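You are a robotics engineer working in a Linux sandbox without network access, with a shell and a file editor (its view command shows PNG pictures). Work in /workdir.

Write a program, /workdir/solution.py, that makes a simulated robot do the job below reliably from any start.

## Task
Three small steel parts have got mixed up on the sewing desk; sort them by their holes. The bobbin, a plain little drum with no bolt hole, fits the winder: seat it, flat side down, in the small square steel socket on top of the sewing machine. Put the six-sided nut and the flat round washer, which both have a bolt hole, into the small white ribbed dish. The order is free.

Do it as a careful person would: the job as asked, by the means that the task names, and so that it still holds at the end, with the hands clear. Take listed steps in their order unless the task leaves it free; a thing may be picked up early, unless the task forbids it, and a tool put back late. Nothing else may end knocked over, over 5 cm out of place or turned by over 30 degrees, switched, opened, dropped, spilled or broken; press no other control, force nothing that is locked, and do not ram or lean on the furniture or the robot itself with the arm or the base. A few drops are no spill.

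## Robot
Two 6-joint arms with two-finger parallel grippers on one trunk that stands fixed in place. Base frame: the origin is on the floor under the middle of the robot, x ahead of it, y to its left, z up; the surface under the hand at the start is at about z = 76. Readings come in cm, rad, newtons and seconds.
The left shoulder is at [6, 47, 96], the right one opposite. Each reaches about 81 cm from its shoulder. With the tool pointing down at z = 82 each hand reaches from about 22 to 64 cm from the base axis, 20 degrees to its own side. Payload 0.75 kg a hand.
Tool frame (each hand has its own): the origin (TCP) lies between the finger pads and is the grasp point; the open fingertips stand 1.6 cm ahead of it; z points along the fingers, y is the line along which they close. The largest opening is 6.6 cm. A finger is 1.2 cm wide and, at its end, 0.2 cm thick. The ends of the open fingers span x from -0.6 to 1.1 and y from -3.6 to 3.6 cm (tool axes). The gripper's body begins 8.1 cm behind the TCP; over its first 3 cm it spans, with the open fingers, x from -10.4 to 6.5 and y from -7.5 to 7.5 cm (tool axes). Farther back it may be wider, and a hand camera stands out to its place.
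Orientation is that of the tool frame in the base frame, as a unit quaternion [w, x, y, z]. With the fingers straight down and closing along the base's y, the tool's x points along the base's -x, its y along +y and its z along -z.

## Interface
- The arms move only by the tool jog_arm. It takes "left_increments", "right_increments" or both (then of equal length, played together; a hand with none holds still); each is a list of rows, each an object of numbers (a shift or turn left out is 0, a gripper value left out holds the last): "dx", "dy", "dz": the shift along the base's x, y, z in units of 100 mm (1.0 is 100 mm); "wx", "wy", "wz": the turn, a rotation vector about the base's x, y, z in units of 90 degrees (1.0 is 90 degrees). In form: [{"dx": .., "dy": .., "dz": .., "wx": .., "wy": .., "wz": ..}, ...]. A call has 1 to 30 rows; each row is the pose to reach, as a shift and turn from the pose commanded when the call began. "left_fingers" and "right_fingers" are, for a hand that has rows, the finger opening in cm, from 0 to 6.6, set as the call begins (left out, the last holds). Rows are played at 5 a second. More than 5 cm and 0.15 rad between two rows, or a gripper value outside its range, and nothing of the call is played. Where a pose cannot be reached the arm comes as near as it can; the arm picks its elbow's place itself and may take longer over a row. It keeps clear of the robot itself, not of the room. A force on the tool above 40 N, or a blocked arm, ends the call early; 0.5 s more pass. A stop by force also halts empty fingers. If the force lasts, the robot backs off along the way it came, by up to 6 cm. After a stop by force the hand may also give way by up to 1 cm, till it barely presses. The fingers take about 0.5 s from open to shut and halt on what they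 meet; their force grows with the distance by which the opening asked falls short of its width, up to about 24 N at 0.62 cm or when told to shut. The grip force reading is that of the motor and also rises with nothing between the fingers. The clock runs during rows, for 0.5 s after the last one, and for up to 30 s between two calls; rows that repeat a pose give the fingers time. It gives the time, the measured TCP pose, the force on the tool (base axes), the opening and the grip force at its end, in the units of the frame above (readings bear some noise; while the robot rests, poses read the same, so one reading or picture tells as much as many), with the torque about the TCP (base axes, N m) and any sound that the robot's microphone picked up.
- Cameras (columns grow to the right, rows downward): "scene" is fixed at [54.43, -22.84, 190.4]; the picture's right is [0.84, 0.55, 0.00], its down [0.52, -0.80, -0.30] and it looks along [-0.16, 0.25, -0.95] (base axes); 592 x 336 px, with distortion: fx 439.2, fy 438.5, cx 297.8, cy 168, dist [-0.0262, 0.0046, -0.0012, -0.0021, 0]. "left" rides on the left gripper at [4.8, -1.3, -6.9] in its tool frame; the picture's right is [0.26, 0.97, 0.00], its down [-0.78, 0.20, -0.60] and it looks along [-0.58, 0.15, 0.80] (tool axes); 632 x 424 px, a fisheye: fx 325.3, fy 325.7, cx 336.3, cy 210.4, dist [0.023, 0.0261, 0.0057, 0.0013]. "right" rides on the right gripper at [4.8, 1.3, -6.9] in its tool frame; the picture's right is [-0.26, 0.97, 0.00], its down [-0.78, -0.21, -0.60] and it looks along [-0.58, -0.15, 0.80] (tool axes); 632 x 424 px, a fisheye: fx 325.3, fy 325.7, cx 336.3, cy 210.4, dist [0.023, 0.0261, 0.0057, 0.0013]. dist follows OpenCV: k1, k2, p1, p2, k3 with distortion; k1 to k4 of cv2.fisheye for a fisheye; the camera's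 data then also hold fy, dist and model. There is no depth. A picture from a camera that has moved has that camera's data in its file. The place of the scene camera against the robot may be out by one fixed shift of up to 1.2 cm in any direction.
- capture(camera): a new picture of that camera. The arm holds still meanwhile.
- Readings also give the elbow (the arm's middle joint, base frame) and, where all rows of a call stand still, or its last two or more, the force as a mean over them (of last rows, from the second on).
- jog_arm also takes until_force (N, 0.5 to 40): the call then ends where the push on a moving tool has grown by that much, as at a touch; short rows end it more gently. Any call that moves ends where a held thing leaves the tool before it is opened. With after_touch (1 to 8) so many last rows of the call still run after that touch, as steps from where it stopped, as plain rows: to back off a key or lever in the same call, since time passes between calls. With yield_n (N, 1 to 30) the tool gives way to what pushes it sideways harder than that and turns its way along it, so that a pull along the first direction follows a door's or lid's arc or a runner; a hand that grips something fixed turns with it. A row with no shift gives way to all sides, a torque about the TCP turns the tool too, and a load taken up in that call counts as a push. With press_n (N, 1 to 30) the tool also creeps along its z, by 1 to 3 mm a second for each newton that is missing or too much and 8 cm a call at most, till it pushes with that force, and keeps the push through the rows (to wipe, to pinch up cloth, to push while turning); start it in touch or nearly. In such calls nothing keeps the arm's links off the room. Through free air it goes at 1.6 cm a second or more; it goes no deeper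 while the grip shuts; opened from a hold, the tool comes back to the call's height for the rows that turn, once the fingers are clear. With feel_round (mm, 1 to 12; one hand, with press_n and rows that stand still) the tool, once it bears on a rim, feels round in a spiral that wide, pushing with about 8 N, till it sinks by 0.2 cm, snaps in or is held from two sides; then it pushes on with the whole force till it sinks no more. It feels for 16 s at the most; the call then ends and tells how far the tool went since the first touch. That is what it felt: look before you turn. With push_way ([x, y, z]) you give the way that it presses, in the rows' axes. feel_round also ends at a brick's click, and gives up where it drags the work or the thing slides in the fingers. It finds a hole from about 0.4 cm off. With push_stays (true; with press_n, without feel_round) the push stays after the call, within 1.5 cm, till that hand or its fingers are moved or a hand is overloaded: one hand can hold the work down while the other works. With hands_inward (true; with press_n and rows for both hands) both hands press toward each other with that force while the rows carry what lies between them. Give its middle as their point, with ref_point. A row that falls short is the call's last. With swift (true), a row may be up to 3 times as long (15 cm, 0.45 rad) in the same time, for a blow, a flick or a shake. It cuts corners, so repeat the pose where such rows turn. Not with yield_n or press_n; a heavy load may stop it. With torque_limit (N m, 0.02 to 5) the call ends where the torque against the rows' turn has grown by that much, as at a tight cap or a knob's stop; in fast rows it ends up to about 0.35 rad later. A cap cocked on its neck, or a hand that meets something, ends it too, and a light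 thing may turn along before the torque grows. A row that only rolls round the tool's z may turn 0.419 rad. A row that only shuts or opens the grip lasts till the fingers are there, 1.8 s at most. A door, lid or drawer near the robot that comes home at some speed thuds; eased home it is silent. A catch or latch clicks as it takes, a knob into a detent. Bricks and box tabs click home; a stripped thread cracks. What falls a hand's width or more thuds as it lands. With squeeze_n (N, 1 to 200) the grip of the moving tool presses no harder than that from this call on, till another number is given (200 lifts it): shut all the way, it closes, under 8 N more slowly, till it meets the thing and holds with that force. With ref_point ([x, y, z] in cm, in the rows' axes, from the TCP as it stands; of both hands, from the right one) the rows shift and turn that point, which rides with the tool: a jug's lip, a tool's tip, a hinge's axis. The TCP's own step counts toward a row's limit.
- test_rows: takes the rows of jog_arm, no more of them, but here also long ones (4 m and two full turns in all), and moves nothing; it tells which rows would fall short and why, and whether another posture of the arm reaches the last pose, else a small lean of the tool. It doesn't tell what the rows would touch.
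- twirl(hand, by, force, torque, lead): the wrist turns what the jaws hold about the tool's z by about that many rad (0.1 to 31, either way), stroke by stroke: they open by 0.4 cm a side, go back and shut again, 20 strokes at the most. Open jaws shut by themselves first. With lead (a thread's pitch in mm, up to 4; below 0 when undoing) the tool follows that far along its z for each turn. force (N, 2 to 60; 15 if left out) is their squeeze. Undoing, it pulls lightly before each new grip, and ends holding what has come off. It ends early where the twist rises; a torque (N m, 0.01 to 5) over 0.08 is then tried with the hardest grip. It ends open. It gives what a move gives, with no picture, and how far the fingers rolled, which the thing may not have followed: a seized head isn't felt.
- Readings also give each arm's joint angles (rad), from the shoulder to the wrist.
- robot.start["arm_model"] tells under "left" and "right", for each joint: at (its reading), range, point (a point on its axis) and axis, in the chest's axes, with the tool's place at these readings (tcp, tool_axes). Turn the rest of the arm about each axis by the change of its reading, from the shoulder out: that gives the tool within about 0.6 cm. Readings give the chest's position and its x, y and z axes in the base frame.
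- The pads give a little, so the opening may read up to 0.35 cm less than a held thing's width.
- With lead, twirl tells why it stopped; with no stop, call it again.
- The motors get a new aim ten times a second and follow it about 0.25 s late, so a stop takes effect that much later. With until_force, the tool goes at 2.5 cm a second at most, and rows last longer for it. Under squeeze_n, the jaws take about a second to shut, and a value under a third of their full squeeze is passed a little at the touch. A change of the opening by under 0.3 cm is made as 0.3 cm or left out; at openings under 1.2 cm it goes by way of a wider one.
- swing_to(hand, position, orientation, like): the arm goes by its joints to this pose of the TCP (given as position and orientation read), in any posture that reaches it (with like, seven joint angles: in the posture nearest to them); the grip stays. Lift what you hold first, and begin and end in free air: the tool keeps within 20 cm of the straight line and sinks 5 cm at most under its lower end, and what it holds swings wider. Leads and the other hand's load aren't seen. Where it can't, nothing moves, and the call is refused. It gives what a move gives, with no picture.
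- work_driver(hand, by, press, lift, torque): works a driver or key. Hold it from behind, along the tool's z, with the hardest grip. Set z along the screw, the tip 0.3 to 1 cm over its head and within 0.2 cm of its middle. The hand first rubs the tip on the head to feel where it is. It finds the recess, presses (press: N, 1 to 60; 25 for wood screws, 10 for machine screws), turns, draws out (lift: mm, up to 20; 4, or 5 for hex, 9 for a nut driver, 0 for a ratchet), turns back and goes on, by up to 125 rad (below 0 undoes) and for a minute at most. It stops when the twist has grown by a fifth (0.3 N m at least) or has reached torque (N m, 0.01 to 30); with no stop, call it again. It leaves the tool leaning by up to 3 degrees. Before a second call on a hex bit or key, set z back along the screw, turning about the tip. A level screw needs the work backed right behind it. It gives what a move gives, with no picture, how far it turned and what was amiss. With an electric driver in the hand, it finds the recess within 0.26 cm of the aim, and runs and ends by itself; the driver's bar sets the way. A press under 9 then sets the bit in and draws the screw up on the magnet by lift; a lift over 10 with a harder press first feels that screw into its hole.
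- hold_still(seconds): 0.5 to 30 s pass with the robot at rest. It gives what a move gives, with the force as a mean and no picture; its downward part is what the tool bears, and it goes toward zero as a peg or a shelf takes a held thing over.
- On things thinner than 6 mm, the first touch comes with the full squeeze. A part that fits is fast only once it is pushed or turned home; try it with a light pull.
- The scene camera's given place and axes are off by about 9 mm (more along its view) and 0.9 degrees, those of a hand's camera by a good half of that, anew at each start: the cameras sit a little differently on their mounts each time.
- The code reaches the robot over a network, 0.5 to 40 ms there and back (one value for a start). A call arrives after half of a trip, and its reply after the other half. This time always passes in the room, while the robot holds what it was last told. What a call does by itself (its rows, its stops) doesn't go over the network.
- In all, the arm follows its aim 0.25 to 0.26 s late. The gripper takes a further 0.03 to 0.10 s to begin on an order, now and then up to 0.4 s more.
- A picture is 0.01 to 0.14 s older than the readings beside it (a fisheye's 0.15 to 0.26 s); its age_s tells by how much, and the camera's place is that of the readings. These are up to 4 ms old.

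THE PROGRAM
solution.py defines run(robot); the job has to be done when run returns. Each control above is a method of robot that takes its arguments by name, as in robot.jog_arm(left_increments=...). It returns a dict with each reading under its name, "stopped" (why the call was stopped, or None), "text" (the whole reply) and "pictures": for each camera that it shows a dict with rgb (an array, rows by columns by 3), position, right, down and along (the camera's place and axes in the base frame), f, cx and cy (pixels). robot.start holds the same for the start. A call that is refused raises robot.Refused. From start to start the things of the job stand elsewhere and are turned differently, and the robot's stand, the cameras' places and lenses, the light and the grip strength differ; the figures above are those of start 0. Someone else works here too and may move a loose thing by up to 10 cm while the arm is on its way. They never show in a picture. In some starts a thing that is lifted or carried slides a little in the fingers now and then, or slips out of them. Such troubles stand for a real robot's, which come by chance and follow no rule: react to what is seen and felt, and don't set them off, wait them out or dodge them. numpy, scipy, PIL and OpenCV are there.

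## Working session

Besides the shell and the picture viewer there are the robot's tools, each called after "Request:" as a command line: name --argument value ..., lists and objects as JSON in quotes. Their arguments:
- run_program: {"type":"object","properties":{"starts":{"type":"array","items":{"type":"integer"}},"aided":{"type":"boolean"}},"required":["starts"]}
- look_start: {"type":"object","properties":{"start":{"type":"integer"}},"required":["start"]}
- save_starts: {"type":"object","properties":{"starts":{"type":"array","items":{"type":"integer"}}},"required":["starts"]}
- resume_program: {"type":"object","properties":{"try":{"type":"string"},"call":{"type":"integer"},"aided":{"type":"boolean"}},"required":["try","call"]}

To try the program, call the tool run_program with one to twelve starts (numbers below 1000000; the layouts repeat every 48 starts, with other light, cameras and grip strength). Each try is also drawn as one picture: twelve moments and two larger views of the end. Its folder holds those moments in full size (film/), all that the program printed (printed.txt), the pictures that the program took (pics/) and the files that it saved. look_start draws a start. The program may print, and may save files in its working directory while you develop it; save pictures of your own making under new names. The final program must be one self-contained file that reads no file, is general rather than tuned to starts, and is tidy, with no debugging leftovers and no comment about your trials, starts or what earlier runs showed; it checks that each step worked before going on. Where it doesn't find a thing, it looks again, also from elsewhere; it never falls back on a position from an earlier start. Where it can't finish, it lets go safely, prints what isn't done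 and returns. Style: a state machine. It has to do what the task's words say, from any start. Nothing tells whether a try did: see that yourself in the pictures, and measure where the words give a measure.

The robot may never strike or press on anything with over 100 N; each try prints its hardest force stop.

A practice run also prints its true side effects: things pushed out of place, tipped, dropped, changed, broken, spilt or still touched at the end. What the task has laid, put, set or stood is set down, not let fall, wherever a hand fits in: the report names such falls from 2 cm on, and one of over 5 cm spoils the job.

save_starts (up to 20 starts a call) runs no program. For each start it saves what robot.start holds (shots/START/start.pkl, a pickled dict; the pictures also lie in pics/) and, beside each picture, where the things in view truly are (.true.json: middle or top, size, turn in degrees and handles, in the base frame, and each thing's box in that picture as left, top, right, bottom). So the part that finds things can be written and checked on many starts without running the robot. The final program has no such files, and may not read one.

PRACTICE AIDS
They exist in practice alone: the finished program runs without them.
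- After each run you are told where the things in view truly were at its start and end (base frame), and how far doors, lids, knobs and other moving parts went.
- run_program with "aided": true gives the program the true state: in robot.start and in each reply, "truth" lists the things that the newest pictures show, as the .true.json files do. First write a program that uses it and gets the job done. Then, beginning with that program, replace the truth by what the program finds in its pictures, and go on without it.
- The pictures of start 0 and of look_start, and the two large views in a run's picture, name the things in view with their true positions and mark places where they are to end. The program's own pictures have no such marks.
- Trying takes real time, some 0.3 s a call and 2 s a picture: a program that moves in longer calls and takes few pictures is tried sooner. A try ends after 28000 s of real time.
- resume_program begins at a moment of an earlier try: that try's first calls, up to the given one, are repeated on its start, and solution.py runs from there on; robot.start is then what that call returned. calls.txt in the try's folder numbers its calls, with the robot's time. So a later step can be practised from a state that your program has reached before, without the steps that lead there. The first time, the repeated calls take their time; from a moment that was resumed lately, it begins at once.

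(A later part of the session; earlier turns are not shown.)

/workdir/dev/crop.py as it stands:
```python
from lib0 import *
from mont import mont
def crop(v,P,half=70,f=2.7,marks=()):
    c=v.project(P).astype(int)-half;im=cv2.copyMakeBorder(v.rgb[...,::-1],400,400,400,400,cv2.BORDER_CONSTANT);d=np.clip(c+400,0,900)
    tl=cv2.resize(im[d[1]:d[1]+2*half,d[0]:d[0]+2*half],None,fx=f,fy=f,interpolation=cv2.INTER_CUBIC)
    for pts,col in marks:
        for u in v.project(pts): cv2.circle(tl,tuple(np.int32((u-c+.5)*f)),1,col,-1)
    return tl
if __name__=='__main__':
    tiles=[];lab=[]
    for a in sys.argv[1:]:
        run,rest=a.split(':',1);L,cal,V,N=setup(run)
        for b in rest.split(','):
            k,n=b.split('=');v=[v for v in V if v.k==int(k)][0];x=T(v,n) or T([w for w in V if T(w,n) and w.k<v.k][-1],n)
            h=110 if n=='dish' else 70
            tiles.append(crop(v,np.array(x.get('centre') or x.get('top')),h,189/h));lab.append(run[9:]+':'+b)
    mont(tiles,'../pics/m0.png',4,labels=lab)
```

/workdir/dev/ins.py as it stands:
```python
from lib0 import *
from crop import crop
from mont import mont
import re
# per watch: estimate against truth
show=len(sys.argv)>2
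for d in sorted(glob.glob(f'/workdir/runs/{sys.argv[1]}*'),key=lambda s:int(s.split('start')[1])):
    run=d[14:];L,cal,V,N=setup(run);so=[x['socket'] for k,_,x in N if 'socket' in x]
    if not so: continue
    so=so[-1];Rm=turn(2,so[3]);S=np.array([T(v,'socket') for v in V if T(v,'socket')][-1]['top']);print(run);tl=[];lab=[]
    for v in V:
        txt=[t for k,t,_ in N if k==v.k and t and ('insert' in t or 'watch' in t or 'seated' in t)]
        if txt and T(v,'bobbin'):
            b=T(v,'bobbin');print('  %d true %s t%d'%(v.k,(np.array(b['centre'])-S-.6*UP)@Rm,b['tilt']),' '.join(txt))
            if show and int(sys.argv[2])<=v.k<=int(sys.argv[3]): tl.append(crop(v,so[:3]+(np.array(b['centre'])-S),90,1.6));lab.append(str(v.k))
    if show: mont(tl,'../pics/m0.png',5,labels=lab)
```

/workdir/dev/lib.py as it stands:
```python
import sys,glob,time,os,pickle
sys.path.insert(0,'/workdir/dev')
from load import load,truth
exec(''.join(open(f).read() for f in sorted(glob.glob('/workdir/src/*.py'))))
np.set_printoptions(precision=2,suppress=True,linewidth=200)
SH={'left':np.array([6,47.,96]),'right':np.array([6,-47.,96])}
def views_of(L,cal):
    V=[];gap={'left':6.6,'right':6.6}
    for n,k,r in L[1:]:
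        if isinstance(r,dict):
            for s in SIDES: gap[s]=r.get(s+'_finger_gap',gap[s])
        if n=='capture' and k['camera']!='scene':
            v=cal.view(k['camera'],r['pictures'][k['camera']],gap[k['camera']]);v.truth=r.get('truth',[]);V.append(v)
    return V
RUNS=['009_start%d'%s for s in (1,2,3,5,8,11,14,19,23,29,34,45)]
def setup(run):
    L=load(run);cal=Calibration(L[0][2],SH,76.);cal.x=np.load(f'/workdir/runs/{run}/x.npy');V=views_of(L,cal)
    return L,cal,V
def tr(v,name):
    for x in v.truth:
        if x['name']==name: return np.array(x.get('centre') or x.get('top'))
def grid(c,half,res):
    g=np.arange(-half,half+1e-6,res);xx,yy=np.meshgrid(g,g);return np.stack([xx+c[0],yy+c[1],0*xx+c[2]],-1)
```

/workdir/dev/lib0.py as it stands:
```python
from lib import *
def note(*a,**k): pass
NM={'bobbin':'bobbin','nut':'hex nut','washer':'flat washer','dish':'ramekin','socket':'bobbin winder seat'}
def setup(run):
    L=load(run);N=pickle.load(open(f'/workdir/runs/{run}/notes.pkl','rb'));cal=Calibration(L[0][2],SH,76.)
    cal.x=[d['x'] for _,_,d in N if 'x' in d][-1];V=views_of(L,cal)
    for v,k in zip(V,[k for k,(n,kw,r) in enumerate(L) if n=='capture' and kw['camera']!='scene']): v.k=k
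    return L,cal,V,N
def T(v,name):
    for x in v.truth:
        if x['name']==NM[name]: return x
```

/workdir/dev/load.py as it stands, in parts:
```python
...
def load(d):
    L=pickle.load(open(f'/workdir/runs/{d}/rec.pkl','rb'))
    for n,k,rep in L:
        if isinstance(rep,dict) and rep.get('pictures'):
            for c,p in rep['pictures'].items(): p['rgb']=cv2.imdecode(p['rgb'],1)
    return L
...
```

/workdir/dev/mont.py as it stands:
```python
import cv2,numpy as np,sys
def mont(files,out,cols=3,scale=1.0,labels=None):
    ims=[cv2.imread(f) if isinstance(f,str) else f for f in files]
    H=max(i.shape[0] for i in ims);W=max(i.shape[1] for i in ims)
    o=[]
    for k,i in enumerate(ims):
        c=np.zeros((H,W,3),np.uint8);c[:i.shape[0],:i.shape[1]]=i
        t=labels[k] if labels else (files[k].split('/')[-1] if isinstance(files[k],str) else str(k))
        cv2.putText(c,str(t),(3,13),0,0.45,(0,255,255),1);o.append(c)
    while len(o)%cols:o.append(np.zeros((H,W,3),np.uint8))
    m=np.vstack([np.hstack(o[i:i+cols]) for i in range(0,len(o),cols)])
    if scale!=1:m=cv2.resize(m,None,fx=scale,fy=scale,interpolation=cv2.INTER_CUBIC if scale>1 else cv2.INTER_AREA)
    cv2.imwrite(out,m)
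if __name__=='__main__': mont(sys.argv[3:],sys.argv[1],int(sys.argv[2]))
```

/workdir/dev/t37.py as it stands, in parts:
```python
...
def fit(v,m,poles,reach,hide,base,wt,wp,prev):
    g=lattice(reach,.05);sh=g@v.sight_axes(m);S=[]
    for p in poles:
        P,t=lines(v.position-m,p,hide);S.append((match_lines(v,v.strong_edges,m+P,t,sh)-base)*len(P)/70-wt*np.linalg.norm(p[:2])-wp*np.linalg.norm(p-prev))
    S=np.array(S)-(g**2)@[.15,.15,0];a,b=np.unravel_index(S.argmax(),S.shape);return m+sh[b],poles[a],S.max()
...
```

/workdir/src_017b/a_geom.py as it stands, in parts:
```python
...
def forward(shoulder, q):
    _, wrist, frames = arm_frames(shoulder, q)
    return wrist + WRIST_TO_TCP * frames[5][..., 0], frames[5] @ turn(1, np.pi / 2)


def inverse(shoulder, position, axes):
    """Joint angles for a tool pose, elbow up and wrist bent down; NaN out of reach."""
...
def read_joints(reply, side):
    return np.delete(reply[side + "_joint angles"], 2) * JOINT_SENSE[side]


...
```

```bash
cd /workdir/dev; sed -i 's/-wt\*np.linalg.norm(p\[:2\])/-wt*(p is not poles[7] and not np.allclose(p,poles[7]))/' t37.py; python3 t37.py "[(1.08,.1,0.03,0),(1.08,.1,0.06,0),(1.08,.1,0.1,0),(1.12,.1,0.0,0),(1.12,.1,0.03,0),(1.12,.1,0.06,0),(1.16,.1,0.0,0),(1.16,.1,0.04,0)]"; for s in 17 22 10 21; do python3 ins.py 018_start$s | cut -c1-170; done
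```

```text
(1.08, 0.1, 0.03, 0) score [0.11 0.19 0.32]
    above 7 mean [ 0.03 -0.02  0.07] std [0.05 0.04 0.11] max [0.11 0.08 0.19] upright bad 2/39 tilted bad 4/66
    side  15 mean [ 0.01 -0.03 -0.03] std [0.08 0.12 0.09] max [0.16 0.25 0.22] upright bad 0/90 tilted bad 2/23
(1.08, 0.1, 0.06, 0) score [0.11 0.18 0.29]
    above 7 mean [ 0.03 -0.02  0.07] std [0.05 0.04 0.11] max [0.11 0.08 0.19] upright bad 0/39 tilted bad 6/66
    side  15 mean [ 0.01 -0.03 -0.03] std [0.08 0.12 0.09] max [0.16 0.25 0.22] upright bad 0/90 tilted bad 5/23
(1.08, 0.1, 0.1, 0) score [0.08 0.17 0.27]
    above 7 mean [ 0.03 -0.02  0.07] std [0.05 0.04 0.11] max [0.11 0.08 0.19] upright bad 0/39 tilted bad 16/66
    side  15 mean [ 0.01 -0.03 -0.03] std [0.08 0.12 0.09] max [0.16 0.25 0.22] upright bad 0/90 tilted bad 11/23
(1.12, 0.1, 0.0, 0) score [0.11 0.2  0.32]
    above 7 mean [ 0.04 -0.03  0.06] std [0.05 0.05 0.11] max [0.11 0.11 0.18] upright bad 5/39 tilted bad 6/66
    side  15 mean [ 0.01 -0.03 -0.02] std [0.08 0.12 0.08] max [0.17 0.24 0.18] upright bad 1/90 tilted bad 0/23
(1.12, 0.1, 0.03, 0) score [0.11 0.18 0.3 ]
    above 7 mean [ 0.03 -0.02  0.07] std [0.05 0.04 0.11] max [0.11 0.08 0.18] upright bad 1/39 tilted bad 8/66
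    side  15 mean [ 0.01 -0.03 -0.02] std [0.08 0.13 0.08] max [0.16 0.25 0.16] upright bad 0/90 tilted bad 1/23
(1.12, 0.1, 0.06, 0) score [0.11 0.17 0.29]
    above 7 mean [ 0.03 -0.02  0.07] std [0.05 0.04 0.11] max [0.1  0.08 0.19] upright bad 0/39 tilted bad 10/66
    side  15 mean [ 0.01 -0.03 -0.02] std [0.08 0.13 0.08] max [0.16 0.25 0.16] upright bad 0/90 tilted bad 5/23
(1.16, 0.1, 0.0, 0) score [0.11 0.18 0.3 ]
    above 7 mean [ 0.04 -0.03  0.06] std [0.05 0.06 0.11] max [0.11 0.11 0.18] upright bad 5/39 tilted bad 5/66
    side  15 mean [ 0.01 -0.03 -0.02] std [0.08 0.12 0.09] max [0.17 0.25 0.22] upright bad 2/90 tilted bad 0/23
(1.16, 0.1, 0.04, 0) score [0.11 0.17 0.29]
    above 7 mean [ 0.03 -0.02  0.07] std [0.05 0.04 0.11] max [0.1  0.08 0.19] upright bad 0/39 tilted bad 9/66
    side  15 mean [ 0.01 -0.03 -0.02] std [0.08 0.13 0.07] max [0.16 0.25 0.16] upright bad 0/90 tilted bad 4/23
018_start17
  107 true [ 0.  -0.3  2.2] t1   watch c0.21 [ 0.09  0.16 -0.11] s0.41 [ 0.09  0.05 -0.01]   insert [-0.01 -0.25  2.36] [ 0. -0.] 0.00 0 F16
  109 true [ 0.2 -0.5  2.1] t1   watch c0.22 [ 0.02 -0.01  0.02] s0.43 [ 0.04  0.02 -0.01]   insert [ 0.17 -0.33  2.21] [-0.  0.] 0.00 0 F10
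  111 true [ 0.1 -0.3  0.8] t1   watch c0.27 [ 0.01 -0.03  0.05] s0.27 [-0.02  0.02 -0.04]   insert [ 0.04 -0.14  0.89] [ 0.   -0.01] 0.00 0 F16
  113 true [ 0.1 -0.3  0.7] t1   watch c0.26 [0. 0. 0.] s0.32 [-0.09 -0.05  0.01]   insert [ 0.01 -0.15  0.77] [-0. -0.] 0.26 0 F21
  115 true [ 0.1 -0.3  0.7] t2   watch c0.22 [-0.01 -0.02  0.02] s0.29 [0.06 0.   0.04]   insert [ 0.03 -0.15  0.75] [-0.  0.] 0.62 1 F21
  117 true [ 0.1 -0.3  0.7] t2   watch c0.22 [ 0.01  0.02 -0.02] s0.28 [-0.03 -0.04  0.05]   insert [-0.01 -0.21  0.82] [-0.  0.] 0.62 2 F21
  119 true [ 0.1 -0.3  0.7] t2   watch c0.23 [0. 0. 0.] s0.27 [0. 0. 0.]   insert [-0.01 -0.21  0.82] [-0.  0.] 0.62 3 F21
  121 true [ 0.1 -0.3  0.7] t3   watch c0.25 [0. 0. 0.] s0.31 [ 0.04  0.11 -0.14]   insert [ 0.01 -0.14  0.77] [-0.01  0.01] 0.72 4 F23
  123 true [ 0.1 -0.3  0.7] t3   watch c0.25 [ 0.    0.01 -0.01] s0.28 [-0.04 -0.02  0.01]   insert [-0.04 -0.17  0.79] [-0.01  0.01] 0.72 5 F12
  125 true [ 0.1 -0.3  0.7] t3   watch c0.26 [-0.01 -0.01  0.01] s0.30 [ 0.04  0.02 -0.01]   insert [ 0.02 -0.13  0.77] [-0.01  0.01] 0.72 6 F3
  127 true [ 0.1 -0.2  0.7] t2   watch c0.26 [ 0.01  0.01 -0.01] s0.30 [ 0.02 -0.02  0.04]   insert [ 0.05 -0.    0.85] [-0.02  0.07] 0.74 7 F22
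  129 true [ 0.3 -0.2  0.7] t2   watch c0.14 [-0.01  0.02 -0.03] s0.30 [ 0.04  0.02 -0.01]   insert [ 0.21 -0.1   0.83] [-0.01  0.  ] 0.70 8 F23
  131 true [ 0.3 -0.2  0.7] t2   watch c0.15 [ 0.   -0.    0.01] s0.31 [ 0.02 -0.02  0.04]   insert [ 0.22 -0.12  0.87] [-0.02  0.07] 0.70 9 F5
  133 true [ 0.3 -0.2  0.7] t3   watch c0.22 [ 0.01  0.01 -0.01] s0.31 [-0.08  0.02 -0.08]   insert [ 0.2  -0.09  0.8 ] [-0.01  0.01] 0.70 10 F22
  135 true [0.1 0.  0.1] t2   watch c0.21 [ 0.   -0.02  0.03] s0.29 [ 0.08 -0.02  0.08]   insert [0.01 0.12 0.23] [-0.01  0.07] 0.09 10 F13
  146 true [ 0.  0. -0.] t0 seated [-0.06  0.1   0.05] [0. 0. 1.] 0.49
018_start22
  122 true [ 0.  -0.2  2.1] t0   watch c0.25 [ 0.03  0.04 -0.03] s0.42 [ 0.04  0.03 -0.01]   insert [-0.06 -0.08  2.21] [ 0. -0.] 0.00 0 F22
  124 true [ 0.2 -0.3  2. ] t0   watch c0.27 [-0.   -0.01  0.01] s0.37 [0.06 0.02 0.04]   insert [ 0.12 -0.23  2.02] [-0.  0.] 0.00 0 F11
  126 true [ 0.1 -0.3  1.3] t0   watch c0.29 [ 0.01  0.02 -0.01] s0.41 [-0.03  0.02 -0.09]   insert [ 0.06 -0.23  1.34] [-0. -0.] 0.00 0 F10
  128 true [ 0.1 -0.3  0.7] t0   watch c0.22 [-0.02 -0.02  0.01] s0.33 [ 0.02 -0.01  0.05]   insert [ 0.05 -0.22  0.77] [ 0. -0.] 0.00 0 F12
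  130 true [ 0.1 -0.3  0.7] t0   watch c0.21 [ 0.03  0.02 -0.01] s0.34 [-0.02 -0.04  0.05]   insert [ 0.03 -0.27  0.73] [0. 0.] 0.00 0 F22
  132 true [ 0.1 -0.3  0.7] t0   watch c0.22 [-0.01 -0.01  0.  ] s0.35 [ 0.04  0.03 -0.01]   insert [ 0.08 -0.23  0.72] [0. 0.] 0.00 0 F17
  134 true [ 0.1 -0.3  0.7] t2   watch c0.21 [ 0.    0.01 -0.01] s0.36 [-0.1  -0.05 -0.03]   insert [ 0.02 -0.22  0.69] [-0.02  0.07] 0.00 0 F24
  136 true [ 0.  -0.2  0.6] t9   watch c0.21 [-0.03 -0.   -0.03] s0.42 [ 0.02  0.04 -0.05]   insert [-0.07 -0.14  0.65] [-0.04  0.14] 0.00 0 F24
  138 true [ 0.  -0.1  0.3] t17   watch c0.21 [ 0.01 -0.01  0.04] s0.33 [ 0.03 -0.02  0.09]   insert [-0.12 -0.01  0.31] [-0.09  0.26] 0.01 0 F19
  140 true [ 0.  -0.2  0.2] t11   watch c0.19 [0.01 0.   0.01] s0.26 [ 0.04  0.03 -0.01]   insert [-0.03 -0.09  0.24] [-0.07  0.2 ] 0.26 0 F21
  142 true [ 0.  -0.2  0.2] t10   watch c0.20 [-0.02 -0.01 -0.02] s0.24 [-0.02 -0.04  0.05]   insert [-0.01 -0.11  0.22] [-0.05  0.14] 0.41 0 F23
  144 true [ 0.  -0.2  0.2] t9   watch c0.18 [0.01 0.   0.01] s0.31 [ 0.04  0.03 -0.01]   insert [ 0.01 -0.12  0.21] [-0.05  0.14] 0.63 1 F19
  146 true [ 0.  -0.2  0.2] t9   watch c0.18 [-0.    0.   -0.01] s0.29 [0. 0. 0.]   insert [ 0.03 -0.14  0.18] [-0.05  0.14] 0.59 2 F23
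  159 true [ 0.  -0.3 -0. ] t0 seated [-0.13 -0.2   0.1 ] [0. 0. 1.] 0.49
018_start10
  108 true [-0.2 -0.2  2.2] t2   watch c0.24 [ 0.09 -0.03  0.09] s0.38 [-0.02  0.02 -0.04]   insert [-0.26 -0.1   2.21] [ 0.03 -0.07] 0.00 0 F22
  110 true [ 0.  -0.3  1.8] t2   watch c0.25 [-0.    0.01 -0.02] s0.45 [ 0.02  0.04 -0.05]   insert [ 0.03 -0.22  1.85] [0. 0.] 0.00 0 F23
  112 true [ 0.1 -0.3  1.5] t2   watch c0.24 [-0.01 -0.02  0.01] s0.50 [0.06 0.01 0.04]   insert [ 0.11 -0.27  1.51] [-0. -0.] 0.00 0 F10
  114 true [ 0.1 -0.3  0.7] t2   watch c0.25 [ 0.01  0.03 -0.03] s0.40 [-0.04 -0.03  0.01]   insert [ 0.07 -0.29  0.76] [0. 0.] 0.00 0 F20
  116 true [ 0.1 -0.4  0.7] t2   watch c0.25 [-0.01 -0.   -0.01] s0.42 [0.06 0.01 0.04]   insert [ 0.1  -0.3   0.72] [0. 0.] 0.00 0 F24
  118 true [ 0.  -0.2  0.5] t13   watch c0.22 [-0.    0.01 -0.03] s0.34 [-0.06 -0.01 -0.04]   insert [-0.03 -0.15  0.54] [-0.07  0.2 ] 0.00 0 F22
  120 true [ 0.  -0.1  0.2] t12   watch c0.24 [0.02 0.01 0.01] s0.30 [0. 0. 0.]   insert [-0.06 -0.05  0.28] [-0.07  0.2 ] 0.16 0 F24
  122 true [ 0.  -0.2  0.2] t9   watch c0.22 [-0.01 -0.   -0.01] s0.32 [-0.04 -0.03  0.01]   insert [-0.01 -0.14  0.21] [-0.05  0.13] 0.35 0 F22
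  124 true [ 0.  -0.2  0.1] t9   watch c0.22 [0. 0. 0.] s0.32 [ 0.02  0.04 -0.05]   insert [-0.01 -0.11  0.21] [-0.06  0.14] 0.61 1 F24
  126 true [ 0.  -0.2  0.1] t9   watch c0.22 [ 0.   -0.    0.01] s0.32 [0. 0. 0.]   insert [-0.01 -0.11  0.2 ] [-0.06  0.14] 0.61 2 F9
  138 true [ 0.1 -0.2 -0. ] t0 seated [ 0.02 -0.17  0.05] [0. 0. 1.] 0.52
018_start21
  112 true [-0.2  0.   2.4] t0   watch c0.22 [ 0.24  0.2  -0.01] s0.32 [ 0.12  0.09 -0.02]   insert [-0.05 -0.27  2.31] [0. 0.] 0.00 0 F25
  114 true [0.  0.  2.2] t0   watch c0.19 [0.01 0.   0.01] s0.32 [0.06 0.02 0.04]   insert [ 0.13 -0.26  2.03] [-0.  0.] 0.00 0 F11
  116 true [-0.1  0.   1.3] t0   watch c0.18 [-0.01 -0.   -0.01] s0.31 [-0.06 -0.02 -0.04]   insert [ 0.03 -0.26  1.15] [ 0. -0.] 0.00 0 F14
  118 true [-0.2  0.   0.6] t0   watch c0.20 [ 0.02 -0.01  0.04] s0.30 [-0.    0.17 -0.29]   insert [-0.03 -0.08  0.12] [ 0.18 -0.37] 0.00 0 F18
  120 true [-0.2  0.   0.6] t0   watch c0.19 [-0.01 -0.01  0.  ] s0.31 [ 0.02  0.05 -0.05]   insert [-0.01 -0.03  0.07] [ 0.21 -0.43] 0.12 0 F8
  122 true [ 0.  -0.2  1.1] t2   watch c0.16 [ 0.01  0.01 -0.  ] s0.23 [-0.   -0.23  0.33]   insert [ 0.18 -0.34  0.99] [-0.  0.] 0.78 1 F26
  124 true [ 0.  -0.2  1.1] t2   watch c0.19 [-0.    0.   -0.01] s0.27 [ 0.   -0.06  0.1 ]   insert [ 0.16 -0.38  1.02] [-0.  0.] 0.70 2 F11
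  126 true [-0.1 -0.1  0.6] t2   watch c0.15 [-0.01 -0.   -0.01] s0.29 [-0.08 -0.01 -0.08]   insert [ 0.   -0.32  0.46] [ 0. -0.] 0.22 2 F16
  128 true [0.  0.  0.1] t1   watch c0.18 [-0.   -0.01  0.01] s0.31 [0.17 0.11 0.01]   insert [ 0.16 -0.25  0.03] [0.01 0.  ] 0.18 2 F28
  142 true [-0.1 -0.1 -0. ] t0 seated [-0.04  0.02  0.04] [0. 0. 1.] 0.48
```

```bash
cd /workdir/dev; cat > jts.py <<'E'
from lib0 import *
# per shift step in the insertion: order minus joint, and the joint's move (degrees)
for run in sys.argv[1:]:
    L=pickle.load(open(f'/workdir/runs/{run}/rec.pkl','rb'));N=pickle.load(open(f'/workdir/runs/{run}/notes.pkl','rb'))
    ks=[k for k,t,_ in N if t and 'insert' in t][:14];print(run)
    side=L[ks[0]][1]['camera'];q0=read_joints(L[ks[0]-1][2],side);print('  q',np.degrees(q0))
    for k in ks:
        n,kw,r=L[k+1]
        if n!='jog_arm' or side+'_fingers' in kw: continue
        row=kw[side+'_increments'][-1];d=np.array([row[a] for a in('dx','dy','dz')])*10;w=np.array([row[a] for a in('wx','wy','wz')])*np.pi/2
        tcp,ax=forward(SH[side],q0);dq=inverse(SH[side],tcp+d,Rotation.from_rotvec(w).as_matrix()@ax)-q0;q=read_joints(r,side)
        print('  %d cmd %s  dq %s got %s  tcp %s'%(k,d,np.degrees(dq),np.degrees(q-q0),forward(SH[side],q)[0]-tcp));q0=q
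E
python3 jts.py 018_start22 018_start10 018_start17 018_start16 018_start21; sed -n 1,3p ../runs/018_start22/calls.txt
```

```text
018_start22
  q [-31.4   29.91  54.89 -28.71  66.12  44.12]
  122 cmd [ 0.04 -0.03 -0.4 ]  dq [-0.    0.05  0.68 -0.16 -0.64  0.38] got [-0.11  0.29  0.    0.   -0.52  0.  ]  tcp [ 0.12 -0.17 -0.22]
  124 cmd [-0.1   0.09 -0.4 ]  dq [ 0.03 -0.43  1.49 -0.25 -0.91  0.59] got [ 0.   -0.11  1.32 -0.29 -1.03  0.57]  tcp [-0.01 -0.   -0.59]
  126 cmd [-0.05  0.08 -0.4 ]  dq [ 0.05 -0.28  1.24 -0.25 -0.81  0.57] got [ 0.    0.    1.09 -0.29 -0.74  0.63]  tcp [-0.04 -0.   -0.6 ]
  128 cmd [-0.04  0.08 -0.  ]  dq [ 0.05 -0.18  0.31 -0.05 -0.08  0.12] got [ 0.11 -0.06  0.4  -0.4  -0.4   0.17]  tcp [ 0.05  0.02 -0.1 ]
  130 cmd [-0.03  0.12 -0.  ]  dq [ 0.1  -0.21  0.36 -0.08 -0.07  0.18] got [0. 0. 0. 0. 0. 0.]  tcp [0. 0. 0.]
  132 cmd [-0.06  0.09 -0.  ]  dq [ 0.05 -0.26  0.44 -0.07 -0.13  0.15] got [ 0.11 -0.11  0.29 -0.23 -0.23  0.23]  tcp [ 0.04  0.07 -0.01]
  134 cmd [-0.01  0.08 -0.  ]  dq [ 0.07 -0.14  0.23 -0.06 -0.04  0.12] got [ 0.   -0.23  0.4  -0.11  0.    0.06]  tcp [-0.13  0.04 -0.02]
  136 cmd [ 0.05  0.01 -0.4 ]  dq [ 0.05  0.07  0.65 -0.21 -0.6   0.45] got [ 0.06 -0.17  0.92 -0.06 -0.4   0.63]  tcp [-0.07  0.13 -0.39]
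  138 cmd [ 0.04  0.06 -0.31]  dq [ 0.09  0.01  0.59 -0.19 -0.47  0.42] got [ 0.    0.    0.29 -0.34 -0.57  0.17]  tcp [ 0.06 -0.09 -0.06]
  140 cmd [ 0.02 -0.02 -0.24]  dq [-0.01  0.07  0.34 -0.1  -0.36  0.22] got [ 0.   -0.11  0.4  -0.06 -0.4   0.52]  tcp [ 0.01  0.01 -0.09]
  142 cmd [ 0.01 -0.01 -0.22]  dq [-0.    0.03  0.36 -0.11 -0.34  0.22] got [ 0.   -0.11  0.29 -0.23 -0.34  0.11]  tcp [-0.   -0.03  0.01]
  144 cmd [-0.01  0.    0.  ]  dq [-0.   -0.02  0.04 -0.   -0.02  0.01] got [ 0.   -0.06  0.23 -0.11 -0.29  0.11]  tcp [ 0.01 -0.01 -0.04]
018_start10
  q [-31.91  31.51  51.91 -26.3   68.93  40.68]
  108 cmd [ 0.21 -0.02 -0.4 ]  dq [ 0.11  0.41  0.08 -0.13 -0.39  0.33] got [ 0.    0.69 -0.52  0.   -0.23  0.  ]  tcp [ 0.26 -0.15 -0.33]
  110 cmd [-0.02  0.08 -0.4 ]  dq [ 0.06 -0.29  1.26 -0.2  -0.84  0.53] got [-0.11 -0.11  0.92  0.   -0.92  0.63]  tcp [ 0.   -0.08 -0.37]
  112 cmd [-0.09  0.12 -0.4 ]  dq [ 0.06 -0.48  1.59 -0.23 -0.96  0.59] got [ 0.11 -0.06  1.6  -0.57 -1.2   0.69]  tcp [ 0.02  0.02 -0.77]
  114 cmd [-0.06  0.14 -0.  ]  dq [ 0.1  -0.33  0.57 -0.09 -0.16  0.21] got [ 0.   -0.11  0.4  -0.23 -0.29  0.  ]  tcp [-0.05 -0.03 -0.08]
  116 cmd [-0.08  0.15 -0.  ]  dq [ 0.1  -0.39  0.66 -0.1  -0.2   0.23] got [ 0.11 -0.4   0.97 -0.11 -0.4   0.29]  tcp [-0.07  0.18 -0.17]
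  118 cmd [ 0.03  0.02 -0.4 ]  dq [ 0.03 -0.02  0.81 -0.18 -0.68  0.43] got [ 0.   -0.23  0.8   0.11 -0.57  0.4 ]  tcp [-0.01  0.09 -0.24]
  120 cmd [ 0.04 -0.05 -0.28]  dq [-0.02  0.14  0.3  -0.08 -0.4   0.2 ] got [ 0.    0.    0.29 -0.17 -0.52  0.23]  tcp [ 0.07 -0.06 -0.1 ]
  122 cmd [ 0.01  0.01 -0.21]  dq [ 0.02 -0.01  0.41 -0.1  -0.35  0.22] got [ 0.   -0.29  0.52 -0.23 -0.52  0.46]  tcp [-0.03 -0.02  0.05]
  124 cmd [ 0.01 -0.01 -0.  ]  dq [-0.    0.02 -0.04  0.01  0.01 -0.01] got [0. 0. 0. 0. 0. 0.]  tcp [0. 0. 0.]
018_start17
  q [-36.61  24.12  61.02 -22.29  68.93  41.02]
  107 cmd [ 0.01  0.1  -0.4 ]  dq [ 0.11 -0.2   1.09 -0.18 -0.78  0.47] got [ 0.    0.    0.4  -0.11 -0.92  0.17]  tcp [ 0.16 -0.1  -0.12]
  109 cmd [-0.14  0.17 -0.4 ]  dq [ 0.07 -0.57  1.68 -0.21 -0.99  0.53] got [ 0.    0.06  2.01  0.   -1.2   0.63]  tcp [-0.07  0.13 -1.24]
  111 cmd [-0.03  0.01 -0.4 ]  dq [-0.01 -0.11  0.95 -0.13 -0.77  0.34] got [ 0.11 -0.29  0.86 -0.29 -0.92  0.46]  tcp [ 0.06  0.05 -0.13]
  113 cmd [-0.01  0.03 -0.4 ]  dq [ 0.02 -0.08  0.89 -0.15 -0.74  0.36] got [ 0.   -0.29  0.63 -0.23 -0.57  0.23]  tcp [-0.05 -0.   -0.04]
  115 cmd [-0.02  0.02 -0.  ]  dq [ 0.01 -0.08  0.13 -0.01 -0.04  0.03] got [0. 0. 0. 0. 0. 0.]  tcp [0. 0. 0.]
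  117 cmd [ 0.    0.08 -0.  ]  dq [ 0.08 -0.1   0.15 -0.04 -0.02  0.1 ] got [0. 0. 0. 0. 0. 0.]  tcp [0. 0. 0.]
  119 cmd [ 0.    0.08 -0.  ]  dq [ 0.08 -0.1   0.15 -0.04 -0.02  0.1 ] got [ 0.   -0.23  0.29 -0.17 -0.34  0.11]  tcp [-0.03 -0.02  0.1 ]
  121 cmd [ 0.15  0.01 -0.  ]  dq [ 0.12  0.27 -0.42 -0.03  0.19  0.06] got [0. 0. 0. 0. 0. 0.]  tcp [0. 0. 0.]
  123 cmd [ 0.19  0.04 -0.  ]  dq [ 0.18  0.3  -0.48 -0.05  0.23  0.1 ] got [0.   0.   0.   0.   0.   0.29]  tcp [0. 0. 0.]
  125 cmd [ 0.14  0.01 -0.  ]  dq [ 0.11  0.25 -0.4  -0.02  0.18  0.05] got [ 0.17  0.   -0.11  0.    0.4   0.  ]  tcp [0.03 0.16 0.02]
  127 cmd [ 0.12 -0.1   0.  ]  dq [-0.    0.36 -0.57  0.04  0.19 -0.1 ] got [ 0.    0.4  -0.57  0.    0.23  0.  ]  tcp [ 0.11 -0.1  -0.04]
  129 cmd [-0.17  0.14 -0.  ]  dq [ 0.02 -0.51  0.81 -0.06 -0.27  0.15] got [0. 0. 0. 0. 0. 0.]  tcp [0. 0. 0.]
  131 cmd [-0.18  0.16 -0.  ]  dq [ 0.02 -0.55  0.87 -0.07 -0.28  0.16] got [ 0.11 -0.06  0.17 -0.23 -0.23  0.4 ]  tcp [0.06 0.03 0.  ]
  133 cmd [-0.16  0.13 -0.  ]  dq [ 0.02 -0.48  0.75 -0.06 -0.25  0.14] got [ 0.   -0.23  1.32  0.   -0.29  0.06]  tcp [-0.24  0.2  -0.62]
018_start16
  q [ -32.77   20.63   64.4   -17.3    75.29 -141.52]
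  102 cmd [ 0.02  0.15 -0.4 ]  dq [ 0.18 -0.23  1.12 -0.13 -0.8   0.45] got [ 0.    0.    0.57  0.   -0.86  0.34]  tcp [ 0.12 -0.05 -0.27]
  104 cmd [-0.08 -0.14 -0.4 ]  dq [-0.2  -0.03  0.81  0.   -0.81  0.04] got [-0.23  0.    0.92  0.   -0.8   0.  ]  tcp [-0.11 -0.15 -0.49]
  106 cmd [-0.04 -0.1  -0.4 ]  dq [-0.12  0.    0.76 -0.03 -0.77  0.11] got [ 0.    0.    1.03  0.   -1.03  0.17]  tcp [ 0.05  0.   -0.54]
  108 cmd [-0.08 -0.01 -0.2 ]  dq [-0.06 -0.16  0.63 -0.02 -0.46  0.08] got [-0.11  0.    0.46  0.   -0.29  0.  ]  tcp [-0.1  -0.05 -0.26]
  110 cmd [-0.03  0.04 -0.4 ]  dq [ 0.03 -0.13  0.96 -0.09 -0.79  0.29] got [ 0.   -0.11  0.74 -0.11 -0.8   0.29]  tcp [ 0.01 -0.02 -0.27]
  112 cmd [-0.06  0.06  0.  ]  dq [ 0.02 -0.19  0.29 -0.02 -0.09  0.05] got [ 0.   -0.11  0.   -0.06 -0.11  0.  ]  tcp [ 0.01 -0.02  0.12]
  114 cmd [-0.08  0.1  -0.  ]  dq [ 0.06 -0.27  0.42 -0.03 -0.12  0.1 ] got [ 0.   -0.29  0.57 -0.11 -0.57  0.  ]  tcp [-0.03  0.   -0.03]
  116 cmd [-0.04  0.13  0.  ]  dq [ 0.11 -0.23  0.34 -0.05 -0.08  0.15] got [ 0.11  0.    0.11 -0.23  0.    0.23]  tcp [-0.    0.04 -0.05]
  118 cmd [-0.02  0.11 -0.  ]  dq [ 0.1  -0.16  0.25 -0.04 -0.05  0.13] got [ 0.   -0.23  0.29  0.   -0.11  0.  ]  tcp [-0.07  0.05  0.04]
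  120 cmd [ 0.03  0.07 -0.4 ]  dq [ 0.1  -0.04  0.83 -0.12 -0.72  0.35] got [ 0.23 -0.17  0.52 -0.4  -0.23  0.52]  tcp [-0.02  0.12 -0.11]
  122 cmd [ 0.11 -0.01 -0.4 ]  dq [ 0.07  0.2   0.45 -0.1  -0.6   0.29] got [ 0.   -0.11  0.17 -0.06 -0.06  0.29]  tcp [-0.05  0.01  0.01]
  124 cmd [ 0.12 -0.06 -0.  ]  dq [ 0.02  0.29 -0.44  0.01  0.15 -0.03] got [0.   0.11 0.   0.   0.   0.11]  tcp [ 0.01 -0.01 -0.11]
  126 cmd [ 0.1  -0.05 -0.  ]  dq [ 0.02  0.24 -0.37  0.01  0.13 -0.02] got [0. 0. 0. 0. 0. 0.]  tcp [0. 0. 0.]
  128 cmd [ 0.1  -0.06 -0.  ]  dq [ 0.01  0.25 -0.39  0.01  0.13 -0.04] got [ 0.    0.   -0.11  0.    0.06  0.  ]  tcp [ 0.01 -0.01  0.07]
018_start21
  q [-26.87  32.49  50.59 -23.78  66.69  40.11]
  112 cmd [ 0.04  0.12 -0.4 ]  dq [ 0.14 -0.2   1.1  -0.23 -0.77  0.54] got [ 0.    0.    0.63  0.   -0.8   0.29]  tcp [ 0.12 -0.01 -0.31]
  114 cmd [-0.1   0.11 -0.4 ]  dq [ 0.06 -0.52  1.66 -0.24 -1.01  0.57] got [ 0.    0.    1.49 -0.23 -0.92  0.52]  tcp [-0.06  0.02 -0.85]
  116 cmd [-0.02  0.11 -0.3 ]  dq [ 0.1  -0.26  1.02 -0.2  -0.65  0.44] got [ 0.    0.    1.26 -0.29 -0.86  0.57]  tcp [-0.05 -0.01 -0.7 ]
  118 cmd [ 0.13 -0.24 -0.12]  dq [-0.18  0.59 -0.78  0.13  0.1  -0.26] got [0. 0. 0. 0. 0. 0.]  tcp [0. 0. 0.]
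  120 cmd [ 0.12 -0.31 -0.07]  dq [-0.25  0.69 -1.04  0.2   0.22 -0.41] got [ 0.    0.   -0.86  0.11  0.   -0.4 ]  tcp [ 0.2  -0.06  0.58]
  122 cmd [-0.15  0.17 -0.  ]  dq [ 0.1  -0.57  0.98 -0.13 -0.33  0.28] got [0.   0.   0.11 0.   0.   0.  ]  tcp [-0.02  0.01 -0.08]
  124 cmd [-0.13  0.21 -0.  ]  dq [ 0.15 -0.58  0.99 -0.16 -0.31  0.33] got [ 0.    0.    0.74  0.   -0.23  0.34]  tcp [-0.09  0.06 -0.48]
  126 cmd [-0.    0.16 -0.4 ]  dq [ 0.16 -0.26  1.21 -0.28 -0.8   0.6 ] got [ 0.06 -0.11  1.15 -0.63 -0.97  0.46]  tcp [-0.03 -0.05 -0.44]
1 0.8 s swing_to
2 2.7 s jog_arm
3 2.7 s capture
```

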